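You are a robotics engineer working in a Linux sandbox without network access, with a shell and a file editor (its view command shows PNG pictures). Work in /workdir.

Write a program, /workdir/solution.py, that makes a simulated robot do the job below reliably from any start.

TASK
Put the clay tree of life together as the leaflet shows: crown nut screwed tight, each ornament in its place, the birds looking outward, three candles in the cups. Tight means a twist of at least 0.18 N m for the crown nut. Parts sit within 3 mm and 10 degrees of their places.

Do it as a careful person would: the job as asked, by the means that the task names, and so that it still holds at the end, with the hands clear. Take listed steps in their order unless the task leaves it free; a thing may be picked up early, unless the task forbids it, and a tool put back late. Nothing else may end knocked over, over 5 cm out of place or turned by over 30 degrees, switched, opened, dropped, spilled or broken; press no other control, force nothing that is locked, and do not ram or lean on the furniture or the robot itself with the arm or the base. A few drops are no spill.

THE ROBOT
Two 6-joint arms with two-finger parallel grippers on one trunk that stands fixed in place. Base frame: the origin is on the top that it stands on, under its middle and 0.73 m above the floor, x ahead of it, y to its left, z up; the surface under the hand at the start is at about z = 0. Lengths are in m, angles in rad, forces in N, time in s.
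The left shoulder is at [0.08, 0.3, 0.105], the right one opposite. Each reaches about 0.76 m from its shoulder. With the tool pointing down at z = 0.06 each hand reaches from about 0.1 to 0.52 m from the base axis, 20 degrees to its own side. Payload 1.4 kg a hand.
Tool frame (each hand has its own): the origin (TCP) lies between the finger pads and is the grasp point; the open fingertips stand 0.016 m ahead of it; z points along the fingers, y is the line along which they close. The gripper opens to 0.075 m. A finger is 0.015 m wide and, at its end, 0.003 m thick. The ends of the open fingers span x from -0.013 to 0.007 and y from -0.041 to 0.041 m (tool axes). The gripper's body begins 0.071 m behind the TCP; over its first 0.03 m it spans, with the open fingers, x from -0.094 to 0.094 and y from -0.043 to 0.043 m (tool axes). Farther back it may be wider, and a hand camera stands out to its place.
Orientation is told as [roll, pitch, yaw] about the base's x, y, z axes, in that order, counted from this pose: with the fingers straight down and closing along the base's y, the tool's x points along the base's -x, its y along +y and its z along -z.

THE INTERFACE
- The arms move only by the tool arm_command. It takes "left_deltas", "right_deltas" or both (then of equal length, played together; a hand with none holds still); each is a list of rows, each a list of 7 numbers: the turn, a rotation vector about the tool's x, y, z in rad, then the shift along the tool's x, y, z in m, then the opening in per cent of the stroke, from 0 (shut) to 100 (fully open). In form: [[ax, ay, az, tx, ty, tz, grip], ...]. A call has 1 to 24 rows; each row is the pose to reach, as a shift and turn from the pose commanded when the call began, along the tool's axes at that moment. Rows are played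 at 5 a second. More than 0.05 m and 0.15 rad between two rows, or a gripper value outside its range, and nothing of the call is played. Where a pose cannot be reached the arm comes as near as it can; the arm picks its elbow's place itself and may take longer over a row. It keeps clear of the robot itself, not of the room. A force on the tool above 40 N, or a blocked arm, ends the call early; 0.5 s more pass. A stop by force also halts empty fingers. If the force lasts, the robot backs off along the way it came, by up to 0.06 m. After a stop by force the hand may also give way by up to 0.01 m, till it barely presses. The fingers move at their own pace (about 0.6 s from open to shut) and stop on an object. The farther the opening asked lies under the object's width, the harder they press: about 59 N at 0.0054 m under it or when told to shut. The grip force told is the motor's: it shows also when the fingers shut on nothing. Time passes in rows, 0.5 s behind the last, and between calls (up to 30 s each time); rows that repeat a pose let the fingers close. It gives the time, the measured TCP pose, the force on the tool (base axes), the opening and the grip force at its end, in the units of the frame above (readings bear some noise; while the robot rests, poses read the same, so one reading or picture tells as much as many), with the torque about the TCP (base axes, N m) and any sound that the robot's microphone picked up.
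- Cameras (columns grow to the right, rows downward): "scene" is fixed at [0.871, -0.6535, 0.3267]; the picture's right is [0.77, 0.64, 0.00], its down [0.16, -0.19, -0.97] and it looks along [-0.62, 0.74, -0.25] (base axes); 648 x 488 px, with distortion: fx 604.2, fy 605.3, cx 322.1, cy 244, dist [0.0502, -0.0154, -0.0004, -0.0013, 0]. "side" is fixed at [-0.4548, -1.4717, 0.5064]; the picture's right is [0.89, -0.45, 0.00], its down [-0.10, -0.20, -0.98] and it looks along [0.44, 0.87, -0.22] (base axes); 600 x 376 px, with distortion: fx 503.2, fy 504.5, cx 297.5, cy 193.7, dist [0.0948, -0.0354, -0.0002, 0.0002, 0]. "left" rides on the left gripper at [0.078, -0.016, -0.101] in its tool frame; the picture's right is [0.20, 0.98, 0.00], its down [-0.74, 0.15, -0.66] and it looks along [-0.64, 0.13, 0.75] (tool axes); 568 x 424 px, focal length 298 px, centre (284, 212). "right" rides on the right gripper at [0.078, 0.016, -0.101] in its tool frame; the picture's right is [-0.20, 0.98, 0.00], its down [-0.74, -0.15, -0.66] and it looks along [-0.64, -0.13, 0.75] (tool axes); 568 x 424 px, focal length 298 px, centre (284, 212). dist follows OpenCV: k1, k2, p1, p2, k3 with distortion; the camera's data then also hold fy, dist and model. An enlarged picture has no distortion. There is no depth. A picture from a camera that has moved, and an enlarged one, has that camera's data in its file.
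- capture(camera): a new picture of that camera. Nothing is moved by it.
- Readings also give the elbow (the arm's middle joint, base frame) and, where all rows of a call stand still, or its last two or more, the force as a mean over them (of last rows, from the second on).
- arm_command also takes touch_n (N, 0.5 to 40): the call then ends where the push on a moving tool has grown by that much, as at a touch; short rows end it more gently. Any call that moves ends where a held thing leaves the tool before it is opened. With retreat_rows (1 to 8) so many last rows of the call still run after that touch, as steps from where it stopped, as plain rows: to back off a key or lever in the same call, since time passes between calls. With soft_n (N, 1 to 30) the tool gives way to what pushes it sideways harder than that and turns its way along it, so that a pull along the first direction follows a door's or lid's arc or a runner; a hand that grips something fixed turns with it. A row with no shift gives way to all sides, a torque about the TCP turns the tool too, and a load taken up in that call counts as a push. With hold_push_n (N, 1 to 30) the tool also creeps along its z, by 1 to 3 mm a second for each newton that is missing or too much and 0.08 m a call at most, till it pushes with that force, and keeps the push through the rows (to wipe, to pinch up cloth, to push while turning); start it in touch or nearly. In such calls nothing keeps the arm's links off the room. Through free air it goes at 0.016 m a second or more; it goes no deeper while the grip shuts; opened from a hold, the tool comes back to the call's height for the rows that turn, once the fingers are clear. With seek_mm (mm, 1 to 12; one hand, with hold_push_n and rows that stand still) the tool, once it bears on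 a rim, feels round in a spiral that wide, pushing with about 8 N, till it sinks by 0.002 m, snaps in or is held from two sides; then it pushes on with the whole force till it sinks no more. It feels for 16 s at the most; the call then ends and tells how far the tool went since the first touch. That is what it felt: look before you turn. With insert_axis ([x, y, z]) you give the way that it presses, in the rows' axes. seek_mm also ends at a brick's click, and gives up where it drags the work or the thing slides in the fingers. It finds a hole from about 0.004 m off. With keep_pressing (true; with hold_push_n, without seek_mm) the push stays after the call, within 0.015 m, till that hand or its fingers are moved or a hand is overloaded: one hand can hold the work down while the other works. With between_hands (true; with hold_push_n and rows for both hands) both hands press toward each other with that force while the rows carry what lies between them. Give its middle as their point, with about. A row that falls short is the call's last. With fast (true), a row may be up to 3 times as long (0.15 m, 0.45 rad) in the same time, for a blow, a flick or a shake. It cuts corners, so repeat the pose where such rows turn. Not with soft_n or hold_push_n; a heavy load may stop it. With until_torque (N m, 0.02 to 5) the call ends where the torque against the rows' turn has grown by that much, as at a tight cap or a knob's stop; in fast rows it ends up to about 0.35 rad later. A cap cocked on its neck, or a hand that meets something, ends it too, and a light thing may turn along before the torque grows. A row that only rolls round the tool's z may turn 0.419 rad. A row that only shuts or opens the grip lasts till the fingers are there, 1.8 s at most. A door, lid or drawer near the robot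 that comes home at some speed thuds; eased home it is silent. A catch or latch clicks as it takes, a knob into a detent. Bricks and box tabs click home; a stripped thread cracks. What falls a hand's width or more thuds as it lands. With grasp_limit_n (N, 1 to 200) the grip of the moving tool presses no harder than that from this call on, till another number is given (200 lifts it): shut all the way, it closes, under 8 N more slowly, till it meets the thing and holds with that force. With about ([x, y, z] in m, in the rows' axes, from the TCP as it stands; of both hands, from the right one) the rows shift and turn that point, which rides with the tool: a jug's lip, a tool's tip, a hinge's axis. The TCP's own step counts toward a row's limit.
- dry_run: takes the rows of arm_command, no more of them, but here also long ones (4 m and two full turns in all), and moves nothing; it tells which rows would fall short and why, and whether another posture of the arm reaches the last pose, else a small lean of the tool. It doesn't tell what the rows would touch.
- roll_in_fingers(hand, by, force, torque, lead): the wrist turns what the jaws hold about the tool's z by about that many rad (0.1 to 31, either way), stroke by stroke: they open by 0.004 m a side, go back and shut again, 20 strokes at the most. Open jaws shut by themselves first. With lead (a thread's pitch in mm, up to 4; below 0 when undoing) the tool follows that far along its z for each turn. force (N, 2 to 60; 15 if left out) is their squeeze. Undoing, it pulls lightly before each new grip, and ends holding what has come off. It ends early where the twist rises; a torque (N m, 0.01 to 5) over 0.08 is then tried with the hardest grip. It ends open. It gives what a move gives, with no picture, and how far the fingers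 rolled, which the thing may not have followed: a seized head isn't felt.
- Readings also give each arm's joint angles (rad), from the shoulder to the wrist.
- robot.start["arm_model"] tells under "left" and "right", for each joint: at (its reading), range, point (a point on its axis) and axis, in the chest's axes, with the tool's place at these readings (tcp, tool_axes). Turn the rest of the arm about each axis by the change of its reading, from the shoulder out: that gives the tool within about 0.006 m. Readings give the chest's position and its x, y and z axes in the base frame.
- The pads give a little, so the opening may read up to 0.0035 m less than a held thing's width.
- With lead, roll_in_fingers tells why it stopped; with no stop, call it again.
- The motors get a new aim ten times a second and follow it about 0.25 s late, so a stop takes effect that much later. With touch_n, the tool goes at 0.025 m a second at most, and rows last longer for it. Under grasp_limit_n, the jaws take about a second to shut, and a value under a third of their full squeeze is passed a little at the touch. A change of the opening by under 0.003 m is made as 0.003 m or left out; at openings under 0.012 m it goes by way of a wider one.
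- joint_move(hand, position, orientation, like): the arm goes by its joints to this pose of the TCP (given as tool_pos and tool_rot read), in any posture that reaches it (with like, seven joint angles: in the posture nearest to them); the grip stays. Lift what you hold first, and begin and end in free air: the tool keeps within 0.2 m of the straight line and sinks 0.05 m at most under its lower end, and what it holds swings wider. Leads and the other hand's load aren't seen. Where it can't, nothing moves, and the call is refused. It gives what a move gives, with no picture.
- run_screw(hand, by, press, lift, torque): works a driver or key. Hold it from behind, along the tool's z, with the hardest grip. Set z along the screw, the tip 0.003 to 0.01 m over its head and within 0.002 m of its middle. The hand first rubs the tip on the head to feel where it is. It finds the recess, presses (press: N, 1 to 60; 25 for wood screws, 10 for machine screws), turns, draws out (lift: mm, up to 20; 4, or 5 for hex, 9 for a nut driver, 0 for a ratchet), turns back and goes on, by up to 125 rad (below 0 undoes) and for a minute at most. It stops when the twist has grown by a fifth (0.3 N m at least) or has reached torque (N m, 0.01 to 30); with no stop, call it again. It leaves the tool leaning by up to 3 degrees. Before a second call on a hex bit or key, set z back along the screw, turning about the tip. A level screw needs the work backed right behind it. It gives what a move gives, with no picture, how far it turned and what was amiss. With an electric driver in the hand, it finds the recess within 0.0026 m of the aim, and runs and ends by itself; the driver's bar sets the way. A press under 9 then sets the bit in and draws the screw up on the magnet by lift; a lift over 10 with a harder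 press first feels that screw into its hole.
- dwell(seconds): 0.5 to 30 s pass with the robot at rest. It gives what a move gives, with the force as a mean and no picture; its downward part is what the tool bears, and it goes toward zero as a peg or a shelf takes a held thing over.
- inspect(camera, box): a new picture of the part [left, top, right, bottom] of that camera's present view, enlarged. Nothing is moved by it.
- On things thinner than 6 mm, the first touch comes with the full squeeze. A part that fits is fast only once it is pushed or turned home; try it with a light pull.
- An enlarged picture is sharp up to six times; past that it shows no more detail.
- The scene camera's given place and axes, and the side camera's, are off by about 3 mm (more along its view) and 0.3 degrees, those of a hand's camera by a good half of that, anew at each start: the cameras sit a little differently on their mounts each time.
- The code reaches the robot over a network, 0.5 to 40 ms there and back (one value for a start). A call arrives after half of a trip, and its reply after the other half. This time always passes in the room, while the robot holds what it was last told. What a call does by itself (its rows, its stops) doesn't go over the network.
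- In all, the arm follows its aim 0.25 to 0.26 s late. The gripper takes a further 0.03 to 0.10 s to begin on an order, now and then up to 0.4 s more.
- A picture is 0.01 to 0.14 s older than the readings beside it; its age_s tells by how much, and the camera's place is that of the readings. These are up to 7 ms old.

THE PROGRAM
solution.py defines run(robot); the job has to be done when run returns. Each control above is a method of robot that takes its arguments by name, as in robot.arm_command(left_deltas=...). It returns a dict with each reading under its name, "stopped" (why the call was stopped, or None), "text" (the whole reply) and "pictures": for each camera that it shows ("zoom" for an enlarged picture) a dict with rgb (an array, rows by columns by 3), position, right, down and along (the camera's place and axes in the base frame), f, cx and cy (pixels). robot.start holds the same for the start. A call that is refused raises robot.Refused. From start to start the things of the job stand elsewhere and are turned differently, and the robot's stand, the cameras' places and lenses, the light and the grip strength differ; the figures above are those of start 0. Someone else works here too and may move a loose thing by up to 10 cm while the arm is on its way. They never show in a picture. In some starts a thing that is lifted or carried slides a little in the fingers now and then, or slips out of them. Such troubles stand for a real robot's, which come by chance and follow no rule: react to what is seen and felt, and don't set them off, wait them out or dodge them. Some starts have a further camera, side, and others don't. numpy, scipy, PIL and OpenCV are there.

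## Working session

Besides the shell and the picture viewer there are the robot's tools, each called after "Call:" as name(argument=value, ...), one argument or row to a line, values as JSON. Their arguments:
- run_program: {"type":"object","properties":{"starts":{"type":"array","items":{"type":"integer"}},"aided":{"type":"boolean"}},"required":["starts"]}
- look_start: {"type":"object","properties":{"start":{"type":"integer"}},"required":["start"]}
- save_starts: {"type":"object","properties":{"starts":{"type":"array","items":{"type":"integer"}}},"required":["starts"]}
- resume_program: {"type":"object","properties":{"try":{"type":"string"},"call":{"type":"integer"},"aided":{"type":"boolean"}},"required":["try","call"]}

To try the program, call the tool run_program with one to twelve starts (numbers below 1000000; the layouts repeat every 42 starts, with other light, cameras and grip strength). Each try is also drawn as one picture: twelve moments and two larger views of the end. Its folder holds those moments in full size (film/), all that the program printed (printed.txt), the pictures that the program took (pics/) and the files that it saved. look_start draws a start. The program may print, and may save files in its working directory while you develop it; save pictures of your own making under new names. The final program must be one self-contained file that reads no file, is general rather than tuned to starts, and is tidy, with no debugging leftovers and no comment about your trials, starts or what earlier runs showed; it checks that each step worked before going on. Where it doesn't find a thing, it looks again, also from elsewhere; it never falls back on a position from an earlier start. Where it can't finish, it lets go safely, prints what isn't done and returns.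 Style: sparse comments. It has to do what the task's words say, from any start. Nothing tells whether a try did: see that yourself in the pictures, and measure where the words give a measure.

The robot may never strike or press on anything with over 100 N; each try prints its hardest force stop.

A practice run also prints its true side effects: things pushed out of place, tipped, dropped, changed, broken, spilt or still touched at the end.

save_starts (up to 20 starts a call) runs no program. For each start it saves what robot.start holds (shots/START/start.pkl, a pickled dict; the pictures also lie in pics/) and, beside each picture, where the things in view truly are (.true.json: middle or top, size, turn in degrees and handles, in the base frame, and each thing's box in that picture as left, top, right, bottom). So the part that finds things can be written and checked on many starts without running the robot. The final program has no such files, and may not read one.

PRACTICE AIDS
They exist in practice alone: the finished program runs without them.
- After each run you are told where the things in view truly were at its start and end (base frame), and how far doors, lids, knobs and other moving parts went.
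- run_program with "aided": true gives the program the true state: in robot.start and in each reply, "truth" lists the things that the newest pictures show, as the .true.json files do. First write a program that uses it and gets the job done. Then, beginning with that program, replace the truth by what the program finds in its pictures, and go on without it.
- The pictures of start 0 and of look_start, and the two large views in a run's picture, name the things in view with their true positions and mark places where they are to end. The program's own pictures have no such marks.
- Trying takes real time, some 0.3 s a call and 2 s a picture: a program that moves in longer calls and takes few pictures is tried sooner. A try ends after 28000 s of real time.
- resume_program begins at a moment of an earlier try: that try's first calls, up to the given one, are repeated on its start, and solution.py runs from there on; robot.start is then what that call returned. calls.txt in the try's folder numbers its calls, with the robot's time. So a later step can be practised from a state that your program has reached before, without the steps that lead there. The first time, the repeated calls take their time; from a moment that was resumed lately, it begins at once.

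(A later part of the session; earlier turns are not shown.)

```bash
cd /workdir && cat src/c_vision.py | tail -n +320; cat src/d_world.py
```

```text
    return sorted((p for p in found if p.area > 1e-4), key=lambda p: -p.area)


def meet(views, pixels, height):
    """The point nearest to the pixels' rays; the height only settles what they leave open."""
    A, b = 0.01 * np.outer(EZ, EZ), 0.01 * height * EZ
    for view, uv in zip(views, pixels):
        across = np.eye(3) - np.outer(view.direction(uv), view.direction(uv))
        A, b = A + across, b + across @ view.pose[:3, 3]
    return np.linalg.solve(A + 1e-9 * np.eye(3), b)


def hovers(points, others):
    low = np.r_[points[np.argmin(points[:, 2])] - 0.008 * EZ, 1]
    return low[2] > 0 and not any((piece.planes @ inv(T) @ low).max() < 0.008 for shape, T in others for piece in shape)


def recognise(patches, kinds, others):
    """The kind and pose that best explain patches of one thing in one or more views, after their score."""
    views, guesses, best = [p.view for p in patches], [], (0.0, None, None)
    for kind in kinds:
        for rest in kind.attitudes:
            height = apply(rest, kind.centre)[2]
            T = shifted(rest, meet(views, [p.middle for p in patches], height) - height * EZ)
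            scores, pixels = zip(*[p.match(kind, T) for p in patches])
            T = shifted(T, meet(views, pixels, height) - apply(T, kind.centre))
            guesses.append((np.mean(scores) + 0.02 * (rest[2, 2] > 0.99), kind, T))
    tried = []
    for _, kind, T in sorted(guesses, key=lambda g: -g[0]):
        if len(tried) < 4 and not any(k is kind and kind.apart(T, other) < 0.5 for k, other in tried):
            tried.append((kind, T))
            belief = information([0.1, 0.1, 0.3], [0.01, 0.01, 0.001 if len(views) == 1 else 0.01])
            fit = Fit(views, kind, T, belief, others, (12, 8, 5, 3, 2, 1) if kind.radius > 0.05 else (5, 3, 2, 1))
            score = 0.65 * np.mean([p.match(kind, fit.pose, s[:2])[0] for p, s in zip(patches, fit.slips)]) + 0.35 * fit.score
            score += 0.03 * (fit.pose[2, 2] > 0.95) - 0.27 * hovers(apply(fit.pose, kind.points), others)
            best = max(best, (score, kind, fit.pose), key=lambda b: b[0])
    return best


def find_disc(view):
    """Where on the table a picture shows the foot's blue ring round its pink middle, after how clearly it does."""
    spots = np.mgrid[0.04:0.64:0.008, -0.64:0.56:0.008, 0:1].reshape(3, -1).T
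    shares = {colour: membership(view.rgb, np.array(colour), view.wood) for colour in (BLUE, PINK)}
    scores = 0.0
    for colour, r, z, weight in ((PINK, 30, 22, 0.3), (BLUE, 48, 18, 0.35), (BLUE, 66, 16, 0.35), (BLUE, 90, 16, -0.4)):
        uv = view.project(spots[:, None] + np.c_[disc(0, 0, r, 20), np.full(20, z)] * MM)
        at = np.clip(uv, 0, view.size - 1).astype(int)
        scores = scores + weight * (shares[colour][at[..., 1], at[..., 0]] * view.holds(uv)).mean(1)
    return scores.max(), spots[np.argmax(scores)]


def find_board(views, masks, corners, places):
    """Where a pale board with these corners stands; places are tried first, masks tell where the hand shows."""
    share = np.linspace(0.08, 0.92, 7)[:, None, None]
    sides = np.roll(corners, -1, 0) - corners
    rim = (corners + share * sides).reshape(-1, 3)
    outward = np.tile(unit(np.roll(sides, 1, 0)), (len(share), 1))

    def scores(poses, offset):
        total, count = 0.0, 0.3
        X = apply(poses, np.vstack([rim - offset * outward, rim + offset * outward]))
        for view, mask in zip(views, masks):
            local = apply(inv(view.pose), X)
            uv = view.pixels(local)
            at = np.clip(uv, 0, view.size - 1).astype(int)
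            seen = view.holds(uv) & (local[..., 2] > 0.1) & (local[..., 2] < 0.7) & ~mask[at[..., 1], at[..., 0]]
            inner, outer = np.split(view.rgb.min(-1)[at[..., 1], at[..., 0]], 2, axis=1)
            seen = np.logical_and(*np.split(seen, 2, axis=1))
            total, count = total + seen * np.clip(7 * (inner - outer) / (inner + outer + 1), -1, 1), count + seen
        return (total / count).mean(1)

    best = places[np.argmax(scores(places, 0.008))]
    for step, offset in ((0.003, 0.005), (0.001, 0.003)):
        x = np.array(list(itertools.product(range(-4, 5), repeat=3))) * step
        poses = pose(spin(2, 4 * x[:, 2]) @ best[:3, :3], best[:3, 3] + x * [1, 1, 0])
        found = scores(poses, offset)
        best = poses[np.argmax(found)]
    return found.max(), best


# ---------------------------------------------------------------- kinds of things

class Field:
    """Distances from a shape, kept on a grid."""

    def __init__(self, shape, cell):
        points = np.vstack([p.points for p in shape])
        self.cell, self.low = cell, points.min(0) - 12 * cell
        solid = np.zeros(np.ceil(np.ptp(points, axis=0) / cell).astype(int) + 25, bool)
        for piece in shape:
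            a = ((piece.points.min(0) - self.low) / cell).astype(int)
            b = ((piece.points.max(0) - self.low) / cell).astype(int) + 2
            X = np.moveaxis(np.mgrid[a[0]:b[0], a[1]:b[1], a[2]:b[2]], 0, -1) * cell + self.low
            depth = (X @ piece.planes[:, :3].T + piece.planes[:, 3]).max(-1)
            solid[a[0]:b[0], a[1]:b[1], a[2]:b[2]] |= depth < 0.35 * cell
        self.far = (distance_transform_edt(~solid) * cell).astype(np.float32)
        self.skin = np.argwhere(solid & (distance_transform_edt(solid) < 1.5)) * cell + self.low

    def __call__(self, X):
        at = (X - self.low) / self.cell
        inside = np.clip(at, 0, np.array(self.far.shape) - 1)
        i = (inside + 0.5).astype(int)
        return self.far[i[..., 0], i[..., 1], i[..., 2]] + 0.8 * self.cell * np.abs(at - inside).max(-1)


def finger_balls():
    balls = []
    for z, x0, x1, thick in ((14.7, -5.5, 6, 2.6), (11.5, -9, 6.3, 3), (8, -12, 6.5, 3.4), (4, -15, 6.8, 3.8), (-1, -19, 7, 4.4),
                             (-7, -23, 7.5, 5.2), (-14, -29, 8, 6.4), (-22, -35, 8.6, 9), (-31, -44, 9.5, 12), (-42, -70, 11, 18),
                             (-55, -94, 14, 26)):
        for x in np.linspace(x0 + thick / 2, x1 - thick / 2, int((x1 - x0 - thick) / (thick + 2)) + 2):
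            balls.append((x, thick / 2, z, thick / 2))
    return np.array(balls) * MM


FINGER_BALLS = finger_balls()
TOPPLE = 0.006
HAND = {1: finger(1), -1: finger(-1), 0: palm()}


def hand_balls(hand, opening):
    """Balls (x, y, z, radius) in the tool's frame that fill the fingers, the gripper and its camera."""
    s = SIDE[hand]
    body = [(x, y, -88, 19) for x in (-78, -55, -30, -4) for y in (-27, 0, 27)] + [(-44, 0, z, 34) for z in (-120, -150)]
    camera = [(x, -s * x / 5, -112, 9) for x in (5, 20, 35, 50)] + [(84, -s * 17, -109, 23)]
    one = FINGER_BALLS + [0, opening / 2, 0, 0]
    return np.vstack([np.array(camera + body) * MM, one, one * [1, -1, 1, 1]])


# A way to hold a part: the tool's pose in the part's frame, the width there, and how awkward it is.
Hold = namedtuple("Hold", "grasp width awkward")


def between_pads(X):
    """Middle and width of the points (tool's frame) that the pads would close on, and how easily they would slide out."""
    beyond = np.max([X[:, 2] - 0.016, X[:, 0] - 0.006, 0.6 * X[:, 2] - 0.8 * X[:, 0] - 0.014], 0)
    inner, outer = X[beyond < -0.002], X[beyond < 0.001]
    if len(inner) < 20 or np.ptp(outer[:, 1]) > np.ptp(inner[:, 1]) + 0.0015:
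        return 0.0, 0.0, np.inf
    low, high = outer[:, 1].min(), outer[:, 1].max()
    one, other = outer[outer[:, 1] < low + 0.0012, ::2], outer[outer[:, 1] > high - 0.0012, ::2]
    skew = norm(one.mean(0) - other.mean(0)) / (high - low + MM)
    return (low + high) / 2, high - low, 40 * skew ** 2 + 20 / min(len(one), len(other))


def grips(centre, width, tilts, depths, frames=(np.eye(3),), ease=0.0):
    """Ways to hold a place (mm) on a part. A tilt above 0 lowers the camera; depth is how far the place lies from
    the TCP toward the fingertips."""
    found = []
    for frame, tilt, depth in itertools.product(frames, tilts, depths):
        R = frame @ DOWN @ spin(1, -tilt * DEG)
        place = (np.array(centre) - R @ [-2 + depth / 6, 0, depth]) * MM
        found.append(Hold(pose(R, place), width * MM, ease + abs(tilt - 15) / 90 + (depth - min(depths)) / 20))
    return found


class Kind:
    """A sort of thing. Copies are its turns about z that look alike; rests and leans are the tilts (degrees) at which
    it may lie, leans only by chance and at any of the rolls about its z; a pinned one cannot stand on the table.
    Lays are the poses in which it may be set down, each with the pose that it then sinks to and how unwelcome it is."""

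    def __init__(self, name, shape, colour=None, cell=1.0, copies=1, holds=(), rests=(0,), leans=(), rolls=(0,), pinned=False, squeeze=25):
        self.name, self.shape, self.colour = name, shape, colour
        self.pinned, self.squeeze = pinned, squeeze
        self.points = np.vstack([p.points for p in shape])
        self.centre = (self.points.min(0) + self.points.max(0)) / 2
        self.radius = float(np.linalg.norm(self.points - self.centre, axis=1).max())
        self.field = Field(shape, cell * MM)
        skin = self.field.skin
        self.area = 0.27 * len(skin) * (cell * MM) ** 2
        self.balls = skin[np.unique((skin / (3.5 * cell * MM + 0.002)).round(), axis=0, return_index=True)[1]]
        self.round = copies > 2
        self.copies = pose(spin(2, np.arange(copies) * 2 * np.pi / copies))
        self.rests = [self.resting(spin(0, tilt * DEG)) for tilt in rests]
        self.snap = 0.22 if leans else 0.4
        self.lays = [(rest, rest, 0.5 if tilt else 6.0 * self.pinned) for tilt, rest in zip(rests, self.rests) if tilt != 180] * 2
        self.lays += [(shifted(self.resting(spin(0, (tilt + off) * DEG)), TOPPLE * EZ), rest, 2.5)
                      for tilt, rest in zip(rests, self.rests) for off in (-11, 11) if tilt % 180]
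        self.attitudes = [self.resting(spin(2, yaw * DEG) @ spin(0, tilt * DEG) @ spin(2, roll * DEG)) for tilt in (*rests, *leans)
                          for roll in (rolls if tilt in leans and tilt % 180 else [0])
                          for yaw in range(0, 360 if tilt % 180 else max(360 // copies, 45), 15)]
        self.holds = [h for h in holds if self.closes(h)]

    def closes(self, hold):
        balls = hand_balls("left", hold.width + 4 * MM)
        return (self.field(apply(hold.grasp, balls[:, :3])) - balls[:, 3]).min() > 0

    def spare_holds(self, T):
        """Further ways to shift it as it lies in this pose: from above, wherever two faces oppose each other."""
        skin, found = apply(T, self.field.skin), []
        for yaw, tilt in itertools.product(range(0, 360, 15), range(-45, 46, 15)):
            R = spin(2, yaw * DEG) @ DOWN @ spin(1, -tilt * DEG)
            tip = np.r_[apply(T, self.centre)[:2], skin[:, 2].min() + 0.003 + 0.006 * abs(R[2, 0])]
            sure = []
            for shift in np.arange(-0.024, 0.025, 0.003):
                tool = pose(R, tip + shift * unit(R[:, 0] * [1, 1, 0]) - 0.016 * R[:, 2])
                middle, width, slippery = between_pads(apply(inv(tool), skin))
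                awkward = 0.6 + slippery + abs(tilt) / 90 + 20 * abs(shift) + 50 * max(width - 0.03, 0)
                if 0.003 < width < 0.055 and slippery < 3:
                    sure.append(Hold(inv(T) @ tool @ pose(None, middle * EY), 0.002 * np.round(width / 0.002), awkward))
            found += sorted(filter(self.closes, sure), key=lambda hold: hold.awkward)[:1]
        return found

    def resting(self, R):
        """The pose in which it stands turned by R on the table, its middle over the origin."""
        middle = R @ self.centre
        return pose(R, [-middle[0], -middle[1], -(self.points @ R[2]).min()])

    def apart(self, A, B):
        """The angle between two attitudes, as far as they can be told apart."""
        if self.round:
            return angle(A[:3, 2], B[:3, 2])
        return norm(gap(self.like(A, B), B)[:3])

    def like(self, T, model):
        """Of the poses that look the same as T, the one that is turned most like the model."""
        M = T[:3, :3].T @ model[:3, :3]
        a, step = np.arctan2(M[1, 0] - M[0, 1], M[0, 0] + M[1, 1]), 2 * np.pi / len(self.copies)
        return T @ pose(spin(2, a if self.round else step * np.round(a / step)))

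    def settled(self, T):
        """A measured pose made level and set on the table, where it nearly is so."""
        up, middle = T[2, :3], apply(T, self.centre)
        for rest in self.rests:
            true = rest[2, :3]
            if self.round:
                true = spin(2, np.arctan2(up[1], up[0]) - np.arctan2(true[1], true[0])) @ true
            if angle(true, up) < self.snap:
                T = nudged(T, np.r_[turn_of(swing(T[:3, :3] @ true, EZ)), 0, 0, 0], middle)
        low = apply(T, self.points)[:, 2].min()
        return shifted(T, -low * EZ) if low < 0.004 else T


def make_kinds():
    steep, any_way = range(-60, 61, 10), [*range(-60, 61, 10), -135, -120, -105, -90, -75, 75, 90, 105, 120, 135]
    both = [spin(2, 0.0), spin(2, np.pi)]

    def across(slope):
        return [spin(1, -slope * DEG) @ spin(2, a) for a in (np.pi / 2, -np.pi / 2)]

    flat = [s * t for s in (-1, 1) for t in (50, 60, 70, 80, 90, 100)]
    perch = (grips((2, 0, 28.5), 14, range(-120, 121, 15), (3, 9), both)
             + grips((-16, 0, 37), 8.6, flat, (8, 11, 13), across(44), 0.2)
             + grips((2.5, 0, 26), 24.5, flat, (8, 11, 13), across(20), 0.6))
    ornament = dict(copies=24, pinned=True)
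    kinds = [
        Kind("foot", foot(), BLUE, 2, 2, holds=grips((0, 0, 112), 5.6, range(-90, 91, 10), (2,))
             + grips((0, 0, 112), 9, range(-90, 91, 10), (2,), [spin(2, np.pi / 2)]), squeeze=200),
        Kind("long bough", long_bough(), BLUE, 1.5, 2, leans=(92, 180), squeeze=200,
             holds=grips((48, 0, 31), 7, steep, (4,)) + grips((-48, 0, 31), 7, steep, (4,), ease=0.4)),
        Kind("short bough", short_bough(), BLUE, 1, 2, leans=(60, 90, 117, 180), squeeze=40, holds=grips((0, 0, 14), 33.2, steep, (5, 9))
             + grips((52, 0, 33), 14.7, range(-60, 61, 20), (6,), spin(2, np.radians(range(0, 360, 45))), 2.0)),
        Kind("bead", bead(), ORANGE, copies=24, holds=grips((0, 0, 21), 34, any_way, (2, 8)), rests=(0, 90)),
        Kind("crown nut", nut(), YELLOW, copies=24, holds=grips((0, 0, 25), 30, any_way, (2, 8)), rests=(0, 90, 180)),
        Kind("candle", candle(), PURPLE, copies=24, rests=(0, 90),
             holds=grips((0, 0, 46), 18, any_way, (3, 8, 11)) + grips((0, 0, 34), 18, steep, (3, 8, 11), ease=0.1)),
        Kind("pomegranate", pomegranate(), RED, holds=grips((0, 0, 26.6), 28, any_way, (3, 8)),
             rests=(0, 68), leans=(95, 121, 146, 180), **ornament),
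        Kind("cactus", cactus(), GREEN, holds=grips((0, 0, 33), 24.5, any_way, (3, 8)),
             rests=(0, 91), leans=(65, 128, 180), **ornament)]
    for name, colour in (("pink flower", PINK), ("orange flower", ORANGE)):
        kinds.append(Kind(name, flower(colour), colour, holds=grips((0, 0, 26.7), 29.5, any_way, (3, 8)),
                          rests=(0, 59, 93, 180), leans=(125, 160), **ornament))
    for name, colour in (("teal bird", TEAL), ("yellow bird", YELLOW)):
        kinds.append(Kind(name, bird(colour), colour, holds=perch, rests=(90, -90), pinned=True,
                          leans=(0, 65, 117, 180), rolls=range(0, 360, 30)))
    kinds += [Kind("leaflet", leaflet(), cell=4), Kind("pin rack", rack(60, 115), cell=2), Kind("candle rack", rack(30, 85), cell=2),
              Kind("arm mount", arm_mount(), cell=3), Kind("pole", pole(), cell=4)]
    return {kind.name: kind for kind in kinds}


class Thing:
    """A thing on the table or on its host; one that was seen only once keeps that patch."""

    def __init__(self, kind, T=np.eye(4), glimpse=None):
        self.kind, self.pose, self.glimpse = kind, T, glimpse
        self.host = None

    @property
    def points(self):
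        return apply(self.pose, self.kind.points)

    @property
    def centre(self):
        return apply(self.pose, self.kind.centre)

    @property
    def balls(self):
        return apply(self.pose, self.kind.balls)

    def carried_by(self, other):
        return self is other or (self.host is not None and self.host.carried_by(other))


def distances(things, X, radii):
    """How far each set of balls (X: sets, balls, 3) stays from the things; no more than 0.04 m is told."""
    flat = X.reshape(-1, 3)
    radii = np.broadcast_to(radii, X.shape[:-1]).ravel()
    least = np.full(len(flat), 0.04)
    low, high = (flat - radii[:, None] - 0.04).T.copy(), (flat + radii[:, None] + 0.04).T.copy()
    for thing in things:
        a, b = thing.points.min(0), thing.points.max(0)
        i = np.flatnonzero((low[2] < b[2]) & (low[1] < b[1]) & (high[1] > a[1]) & (low[0] < b[0]) & (high[0] > a[0]))
        if len(i):
            least[i] = np.minimum(least[i], thing.kind.field(apply(inv(thing.pose), flat[i])) - radii[i])
    return least.reshape(X.shape[:-1]).min(-1)


LINK_RADII = np.array([40, 40, 48, 44, 36, 34, 34, 34, 42, 40, 38, 36]) * MM


def link_balls(points, axes):
    """Middles of the balls that fill upper arm, forearm and wrist, from the joints' points and axes."""
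    def between(a, b, shares):
        return a[..., None, :] + np.array(shares)[:, None] * (b - a)[..., None, :]
    shoulder, elbow, knuckle, wrist = (points[..., j, :] for j in (1, 2, 3, 4))
    crook = elbow + 0.06 * np.cross(unit(knuckle - elbow), axes[..., 2, :])
    return np.concatenate([between(shoulder, elbow, (0.55, 0.77, 1)), between(crook, knuckle, np.linspace(0, 1, 6)),
                           between(knuckle, wrist, (0.5, 1)), (wrist + 0.044 * axes[..., 4, :])[..., None, :]], -2)
```

```bash
cd /workdir && cat src/e_arm.py src/f_plan.py
```

```text
# ---------------------------------------------------------------- arms

STROKE = 0.075
FRICTION_LAG = np.array([0.7, 3.0, 2.5, 7.0, 6.5, 6.5]) * 1e-3
# What the readings hide: joint offsets, sag per N m, turn and shift of the camera, turn and shift of the base.
FLAWS = np.r_[np.zeros(7), 1.1e-3, 1.1e-3, [0.012] * 3, np.zeros(12)]
FLAW_SPREAD = np.r_[[0.015] * 3, [0.05] * 3, 1e-5, 4e-4, 4e-4, [4e-3] * 3, [3e-3] * 3, [1.5e-3] * 3, [0.01] * 3, [8e-3] * 3]


def gravity_torques(hand, q):
    T, points, axes = chain(hand, q)
    masses = [(1, 1.4, (points[..., 1, :] + points[..., 2, :]) / 2), (2, 1.0, (points[..., 2, :] + points[..., 3, :]) / 2),
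              (3, 0.8, (points[..., 3, :] + points[..., 4, :]) / 2), (5, 0.78, (T @ [-0.033, 0, -0.101, 1])[..., :3])]
    torques = np.zeros(np.shape(q))
    for last, mass, at in masses:
        lever = at[..., None, :] - points
        torques += (np.arange(6) <= last) * 9.81 * mass * (lever[..., 0] * axes[..., 1] - lever[..., 1] * axes[..., 0])
    return torques


class Arm:
    """One arm, moved and read in true joints and poses."""

    def __init__(self, robot, hand):
        self.robot, self.hand = robot, hand
        self.side = SIDE[hand]
        self.home = np.array([0.35 * self.side, -0.3, 1.5, 1.2, 0, 0])
        self.grip, self.load, self.held, self.trail = STROKE, None, np.eye(4), self.home
        self.bias, self.sense = np.zeros(6), np.zeros(6)
        self.reply = self.read(robot.start)
        self.aim = forward(hand, self.reading)
        self.wide = View(robot.capture(camera=hand)["pictures"][hand])
        self.told_lens = inv(self.aim) @ self.wide.pose
        self.screen = painted(self.wide, self.fingers(self.aim), 1) >= 0
        self.window = ~grown(np.pad(self.screen[1:-1, 1:-1], 1, constant_values=True), 26)
        self.sightings, self.mishaps = [], []
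        self.assume(FLAWS)

    def assume(self, flaws):
        self.flaws = flaws
        self.lens = nudged(np.eye(4), flaws[12:18]) @ self.told_lens
        self.base = nudged(np.eye(4), flaws[18:], BASE[self.hand])

    def read(self, reply):
        R = Rotation.from_euler("xyz", reply[self.hand + "_tool_rot"]).as_matrix() @ DOWN
        self.reading = inverse(self.hand, pose(R, reply[self.hand + "_tool_pos"]))[0]
        self.opening = reply[self.hand + "_grip_width"]
        return reply

    def hidden(self, q):
        return self.flaws[:6] + self.flaws[6:12] * gravity_torques(self.hand, q)

    @property
    def q(self):
        return self.reading + self.hidden(self.reading)

    @property
    def tool(self):
        return self.forward(self.q)

    def forward(self, q):
        return self.base @ forward(self.hand, q)

    def solve(self, T):
        q, room = inverse(self.hand, inv(self.base) @ T)
        told = q - self.flaws[:6]
        return q, np.minimum(room, np.minimum(told - JOINT_LOW, JOINT_HIGH - told).min(-1))

    def balls(self, q, opening):
        """Middles and radii of the balls that fill links and hand, with a margin for all but the fingers."""
        T, points, axes = chain(self.hand, q)
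        hand = hand_balls(self.hand, opening)
        X = np.concatenate([link_balls(points, axes), apply(T, hand[:, :3])], -2)
        return apply(self.base, X), np.r_[LINK_RADII + 0.008, hand[:, 3] + np.clip(hand[:, 3] - 0.005, 0, 0.005)]

    def fingers(self, tool=None):
        tool = self.tool if tool is None else tool
        return [(shape, tool @ pose(None, [0, side * self.opening / 2, 0])) for side, shape in HAND.items()]

    def look(self, around=None, margin=0.0):
        """A picture, enlarged on the given points if there are any."""
        if around is None:
            view = View(self.robot.capture(camera=self.hand)["pictures"][self.hand])
        else:
            X, size = np.maximum(apply(inv(self.tool @ self.lens), around), [-9, -9, 0.03]), self.wide.size
            uv = np.clip(self.wide.pixels(X), 0, size)
            share = np.clip(((np.ptp(uv, axis=0) + 2 * margin * self.wide.f / X[:, 2].mean()) / size).max(), 1 / 6, 1)
            low = np.clip((uv.min(0) + uv.max(0) - share * size) / 2, 0, (1 - share) * size)
            box = [int(v) for v in np.r_[low, low + share * size]]
            view = View(self.robot.inspect(camera=self.hand, box=box)["pictures"]["zoom"])
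        self.reading = inverse(self.hand, view.pose @ inv(self.told_lens))[0]
        view.pose = self.camera(self.reading)
        return view

    def camera(self, reading):
        return self.forward(reading + self.hidden(reading)) @ self.lens

    def has_in_view(self, cameras, X):
        """Which points each camera pose shows from near by, clear of the open hand and of the picture's edges."""
        local = apply(inv(cameras), X)
        at = np.clip(self.wide.pixels(local), 0, self.wide.size - 1).astype(int)
        return self.window[at[..., 1], at[..., 0]] & (local[..., 2] > 0.1) & (np.linalg.norm(local, axis=-1) < 0.58)

    def jump(self, q):
        """Goes to a posture by the robot's own path, which also sets the command anew."""
        told = q - self.hidden(q)
        self.sense = np.sign(told - self.reading)
        self.aim = forward(self.hand, told)
        angles = Rotation.from_matrix(self.aim[:3, :3] @ DOWN).as_euler("xyz")
        self.read(self.robot.joint_move(hand=self.hand, position=self.aim[:3, 3].tolist(), orientation=angles.tolist(),
                                        like=joints_to_reading(self.hand, told)))
        self.bias = np.zeros(6)

    def send(self, aims, **options):
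        """Plays commanded tool poses; tells whether they ran to their end."""
        steps = []
        for A, B in zip([self.aim] + aims, aims):
            x = gap(A, B)
            count = int(max(norm(x[:3]) / 0.145, norm(x[3:]) / 0.049)) + 1
            steps += [nudged(A, x * k / count) for k in range(1, count)] + [B]
        for first in range(0, len(steps), 24):
            part = steps[first:first + 24]
            rows = [[*turn_of(D[:3, :3]).tolist(), *D[:3, 3].tolist(), float(np.clip(100 * self.grip / STROKE, 0, 100))]
                    for D in inv(self.aim) @ np.array(part)]
            self.reply = self.read(self.robot.arm_command(**{self.hand + "_deltas": rows}, **options))
            self.aim = part[-1]
            if self.reply["stopped"] or "out of reach" in self.reply["text"]:
                self.aim = forward(self.hand, self.reading + self.bias)
                return False
        return True

    def follow(self, postures, pace=1.0, rest=1, free=True, **options):
        """Goes through postures, ahead of the joints' friction. Only a move that ends in free air shows the sag."""
        corners = np.vstack([self.q, postures])
        path = np.vstack([np.linspace(a, b, int(np.abs(b - a).max() / 0.02) + 1, endpoint=False)
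                          for a, b in zip(corners, corners[1:])] + [corners[-1]])
        T = forward(self.hand, path)
        turns = Rotation.from_matrix(T[1:, :3, :3] @ np.swapaxes(T[:-1, :3, :3], 1, 2)).magnitude()
        effort = np.max([np.linalg.norm(np.diff(T[:, :3, 3], axis=0), axis=1) / 0.042, turns / 0.118,
                         np.abs(np.diff(path, axis=0)).max(1) / 0.16], 0)
        done = np.r_[0, np.cumsum(effort / pace + 1e-9)]
        for count in itertools.count(1):
            steps = np.minimum(1, np.minimum(np.arange(1, count + 1) * 0.6, np.arange(count, 0, -1) * 0.4))
            if steps.sum() >= done[-1]:
                break
        rows = np.array([np.interp(np.cumsum(steps) / steps.sum() * done[-1], done, joint) for joint in path.T]).T
        rows -= self.hidden(rows - self.flaws[:6])
        aims, anchor = [], self.reading
        for q in rows:
            moved = ((q - anchor) * self.sense > 0) | (np.abs(q - anchor) > 0.3 * FRICTION_LAG)
            self.sense, anchor = np.where(moved, np.sign(q - anchor), self.sense), np.where(moved, q, anchor)
            aims.append(forward(self.hand, np.clip(anchor + self.bias + FRICTION_LAG * self.sense, JOINT_LOW, JOINT_HIGH)))
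        whole = self.send(aims + aims[-1:] * rest, **options)
        if whole and free:
            self.bias += 0.7 * np.clip(anchor - self.reading, -0.05, 0.05)
        return whole

    def line(self, T, pace=0.5, about=None, **options):
        """Goes straight to a tool pose; about is a point of the tool that is to move straight."""
        start, about = self.tool, np.zeros(3) if about is None else about
        x = np.r_[gap(start, T)[:3], apply(T, about) - apply(start, about)]
        count = int(max(norm(x[:3]) / 0.05, norm(x[3:]) / 0.008)) + 1
        poses = np.array([nudged(start, x * k / count, apply(start, about)) for k in range(1, count + 1)])
        return self.follow(np.clip(self.solve(poses)[0], JOINT_LOW, JOINT_HIGH), pace, **options)

    def settle(self, T, tolerance, about=None, tries=3, **options):
        about = np.zeros(3) if about is None else about
        for _ in range(tries):
            if norm(apply(T, about) - apply(self.tool, about)) < tolerance and norm(gap(self.tool, T)[:3]) < 0.03:
                break
            if not self.line(T, 0.4, about, **options):
                return False
        return True

    def jaws(self, opening, squeeze=None, rows=1):
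        self.grip = min(opening, STROKE)
        self.send([self.aim] * rows, **({} if squeeze is None else {"grasp_limit_n": squeeze}))


def calibrate(arm, foot, movable):
    """Finds the arm's flaws from its sightings (joint readings, the foot's pose in the camera's frame, weights, and where
    the foot stood, None if where it is now). Returns the foot's pose, which may shift only if it is movable, and the
    worst of the sightings' misses, in standard deviations."""
    readings, seen, weights, stood = zip(*arm.sightings)
    readings, middle = np.array(readings), pose(None, foot.kind.centre)
    torques, seen = gravity_torques(arm.hand, readings), np.array(seen) @ middle
    whitening = np.swapaxes(np.linalg.cholesky(inv(inv(weights) + inv(information(2.5e-3, 6e-4)))), 1, 2)
    spread = np.r_[FLAW_SPREAD, np.array([0.3, 0.05, 0.05]) * (1 if movable else 1e-4)]

    def placed(x):
        return nudged(foot.pose, np.r_[0, 0, x[24:], 0])

    def misses(y):
        x = y * spread
        arm.assume(FLAWS + x[:24])
        found = arm.forward(readings + arm.flaws[:6] + arm.flaws[6:12] * torques) @ arm.lens @ seen
        true = np.array([placed(x) if T is None else T for T in stood]) @ middle
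        off = np.c_[Rotation.from_matrix((found @ inv(true))[:, :3, :3]).as_rotvec(), (found - true)[:, :3, 3]]
        off = (whitening @ off[..., None])[..., 0]
        return np.r_[(off / (1 + (off ** 2).sum(1, keepdims=True) / 40) ** 0.25).ravel(), y]

    y = least_squares(misses, np.r_[(arm.flaws - FLAWS) / FLAW_SPREAD, 0, 0, 0], max_nfev=15).x
    worst = np.linalg.norm(misses(y)[:-len(y)].reshape(-1, 6), axis=1).max()
    return placed(y * spread), worst


# ---------------------------------------------------------------- planning

BACK = 0.045
SLACK = 0.015
JOINT_EFFORT = np.array([1.5, 1.5, 1.2, 0.7, 0.7, 0.5])


class Limb:
    """An arm in some postures, as an obstacle."""
    colour = None

    def __init__(self, arm, postures, margin):
        X, radii = arm.balls(np.array(postures), arm.opening)
        keep = (radii > 0.008) | (np.arange(len(radii)) % 3 == 0)
        self.middles, self.radii = X[:, keep].reshape(-1, 3), np.tile(radii[keep] + margin, len(X))
        self.points = np.vstack([self.middles - 0.09, self.middles + 0.09])

    def field(self, X):
        return np.concatenate([(cdist(x, self.middles) - self.radii).min(1) for x in np.array_split(X, len(X) // 4000 + 1)])


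def beyond(hull, X):
    """How far points lie outside a convex outline on the table."""
    return (X[..., :2] @ hull.equations[:, :2].T + hull.equations[:, 2]).max(-1)


class Unseen:
    """The room that unknown things might fill: under a floor, and beyond the fence round the kit or else far ahead."""
    name, colour, points = "unseen", None, np.array([[-2, -2, 0], [2, 2, 0.3]])

    def __init__(self):
        self.floor, self.fence = -1.0, None

    def field(self, X):
        z = X[:, 2]
        far = 0.87 * (0.43 - X[:, 0]) + 0.5 * z if self.fence is None else 0.8 * z + 0.6 * (0.06 - beyond(self.fence, X))
        return np.minimum(np.maximum(far, z - 0.29), z - self.floor)


def clearance(arm, Q, opening, things):
    """How far links and hand keep from things, table and upper arm."""
    X, radii = arm.balls(Q, opening)
    body = slice(len(LINK_RADII) - 2, len(LINK_RADII) + 19)
    own = (np.linalg.norm(X[:, body, None] - X[:, None, :3], axis=-1) - radii[body, None] - radii[:3]).min((1, 2))
    return np.min([distances(things, X, radii), 2.5 * (X[..., 2] - radii).min(1) + 0.001, own], 0)


def mount_room(arm, Q):
    """About how far a gripper and its camera stay out of the room that the robot keeps free round the arms' mounts."""
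    X = apply(forward(arm.hand, Q - arm.flaws[:6]), [[-0.036, 0, -0.046], [0.068, 0, -0.076]])
    X = np.abs(X - np.where(X[..., 1:2] > 0, BASE["left"], BASE["right"]))
    column = np.linalg.norm(np.maximum(X - 0.097 * EZ, 0), axis=-1) - [0.136, 0.082]
    plate = np.linalg.norm(np.maximum(X[..., 0, :] - [0.025, 0.147, 0.08], 0), axis=-1) - 0.032
    return np.minimum(column.min(-1), plate)


def stations(arm, holds, poses, away, things):
    """For each hold and each pose of a part, the cost of taking it there and shifting it away, or the reverse."""
    grasps, widths, _ = map(np.array, zip(*holds))
    tools = poses[None] @ grasps[:, None]
    stops = [tools, tools @ pose(None, -BACK * EZ), shifted(tools, away)]
    Q, room = arm.solve(np.array(stops))
    room = room.min(0)
    ok = (room > 0.01) & (np.abs(Q - Q[0]).max((0, -1)) < 1.0)
    clear = np.zeros(ok.shape)
    for width in np.unique(widths):
        pick = np.nonzero(ok & (widths == width)[:, None])
        least = np.full(len(pick[0]), 0.04)
        for stop, share, opening in ((0, 1, SLACK), (1, 0.45, SLACK), (1, 1, SLACK), (2, 0.4, 0), (2, 1, 0)):
            live = least > 0.0005
            if live.any():
                q = (1 - share) * Q[0][pick][live] + share * Q[stop][pick][live]
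                least[live] = np.minimum(least[live], clearance(arm, q, width + opening, things))
        clear[pick] = least
    reach = np.linalg.norm(tools[..., :2, 3] - arm.base[:2, 3], axis=-1)
    cost = 0.04 / np.maximum(room, 0.01) + 0.005 / np.maximum(clear, 5e-4) + 0.15 * np.abs(Q[0, ..., 4]) + 0.04 * Q[0, ..., 5] ** 2
    ok, sight = clear > 0.0005, np.linspace(0.35, 1, 6)[:, None] * arm.lens[:3, 3]
    sight = np.vstack([sight, sight - sight[:, 2:] * BACK / sight[-1, 2] * EZ])
    cost[ok] += 150 * np.maximum(0.012 - mount_room(arm, Q[0][ok]), 0)
    cost[ok] += sum(2 * np.exp(-10 * ((Q[0][ok] - q) ** 2).sum(-1)) for q in arm.mishaps)
    cost[ok] += 150 * np.maximum(0.012 - distances(things, apply(tools[ok], sight), 0.0), 0)
    return np.where(ok, cost + 3 * np.maximum(reach - 0.42, 0), np.inf)


def find_path(arm, goal, opening, things, doubts, rng):
    """Postures that lead to the goal at a safe distance from things, from doubtful room and from the mounts, or None.
    Only near an end that lies closer to one of these may the way do so too."""
    ends = np.array([arm.q, goal])
    tools, slope, slender = arm.forward(ends), 0.5, hand_balls(arm.hand, opening)
    slender = np.vstack([slender[slender[:, 3] < 0.005, :3]] + ([apply(arm.held, arm.load.kind.balls)] if arm.load else []))

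    def margins(Q):
        X = apply(arm.forward(Q), slender)
        return np.array([clearance(arm, Q, opening, things), np.minimum(distances(things, X, 0.002), X[..., 2].min(1)),
                         np.minimum(clearance(arm, Q, opening, doubts), distances(doubts, X, 0.002)), 2 * mount_room(arm, Q)])

    least, room = margins(ends)[:, None], min(arm.solve(tools)[1].min() - 0.01, 0.02)
    least[:2] = np.minimum(least[:2], np.maximum(least[1::-1], 0))

    def free(Q):
        away = cdist(arm.forward(Q)[:, :3, 3], tools[:, :3, 3])
        need = np.where(least < 0, least + slope * away, 0.6 * least + 0.18 * away) - 0.001
        return (arm.solve(arm.forward(Q))[1] > room) & (margins(Q) > np.minimum(need.min(2), 0.022)).all(0)

    def passable(a, b):
        Q = np.linspace(a, b, int(norm((b - a) * JOINT_EFFORT) / 0.045) + 3)[1:-1]
        return free(Q[::4]).all() and free(Q).all()

    if passable(*ends):
        return ends[1:]
    above = arm.solve(np.array([shifted(T, h * EZ) for T in tools for h in (0.04, 0.09, 0.15)]))[0]
    for count, spread, slope in ((60, 0.15, 0.5), (150, 0.3, 0.4), (400, 0.6, 0.18), (150, 0.3, 0.06)):
        along = np.clip(rng.uniform(-0.4, 1.4, (count, 1)), 0, 1)
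        nodes = ends[0] + along * (ends[1] - ends[0]) + rng.normal(size=(count, 6)) * rng.uniform(0, spread, (count, 1))
        nodes[:, 1] -= rng.uniform(0, 2 * spread + 0.2, count)
        nodes = np.clip(np.vstack([nodes, above, arm.trail]), JOINT_LOW + 0.12, JOINT_HIGH - 0.12)
        nodes = np.vstack([ends, nodes[free(nodes) & (arm.solve(arm.forward(nodes))[1] > 0.03)]])
        lengths = cdist(nodes * JOINT_EFFORT, nodes * JOINT_EFFORT) + 0.1
        tried = np.zeros(lengths.shape, bool)
        for _ in range(2 * count):
            far, before = dijkstra(lengths, indices=1, return_predecessors=True)
            if far[0] > 1e3:
                break
            way = [0]
            while way[-1] != 1:
                way.append(before[way[-1]])
            for a, b in zip(way, way[1:]):
                if not tried[a, b] and not passable(nodes[a], nodes[b]):
                    lengths[a, b] = lengths[b, a] = 1e6
                    break
                tried[a, b] = True
            else:
                return nodes[way[1:]]
    return None
```

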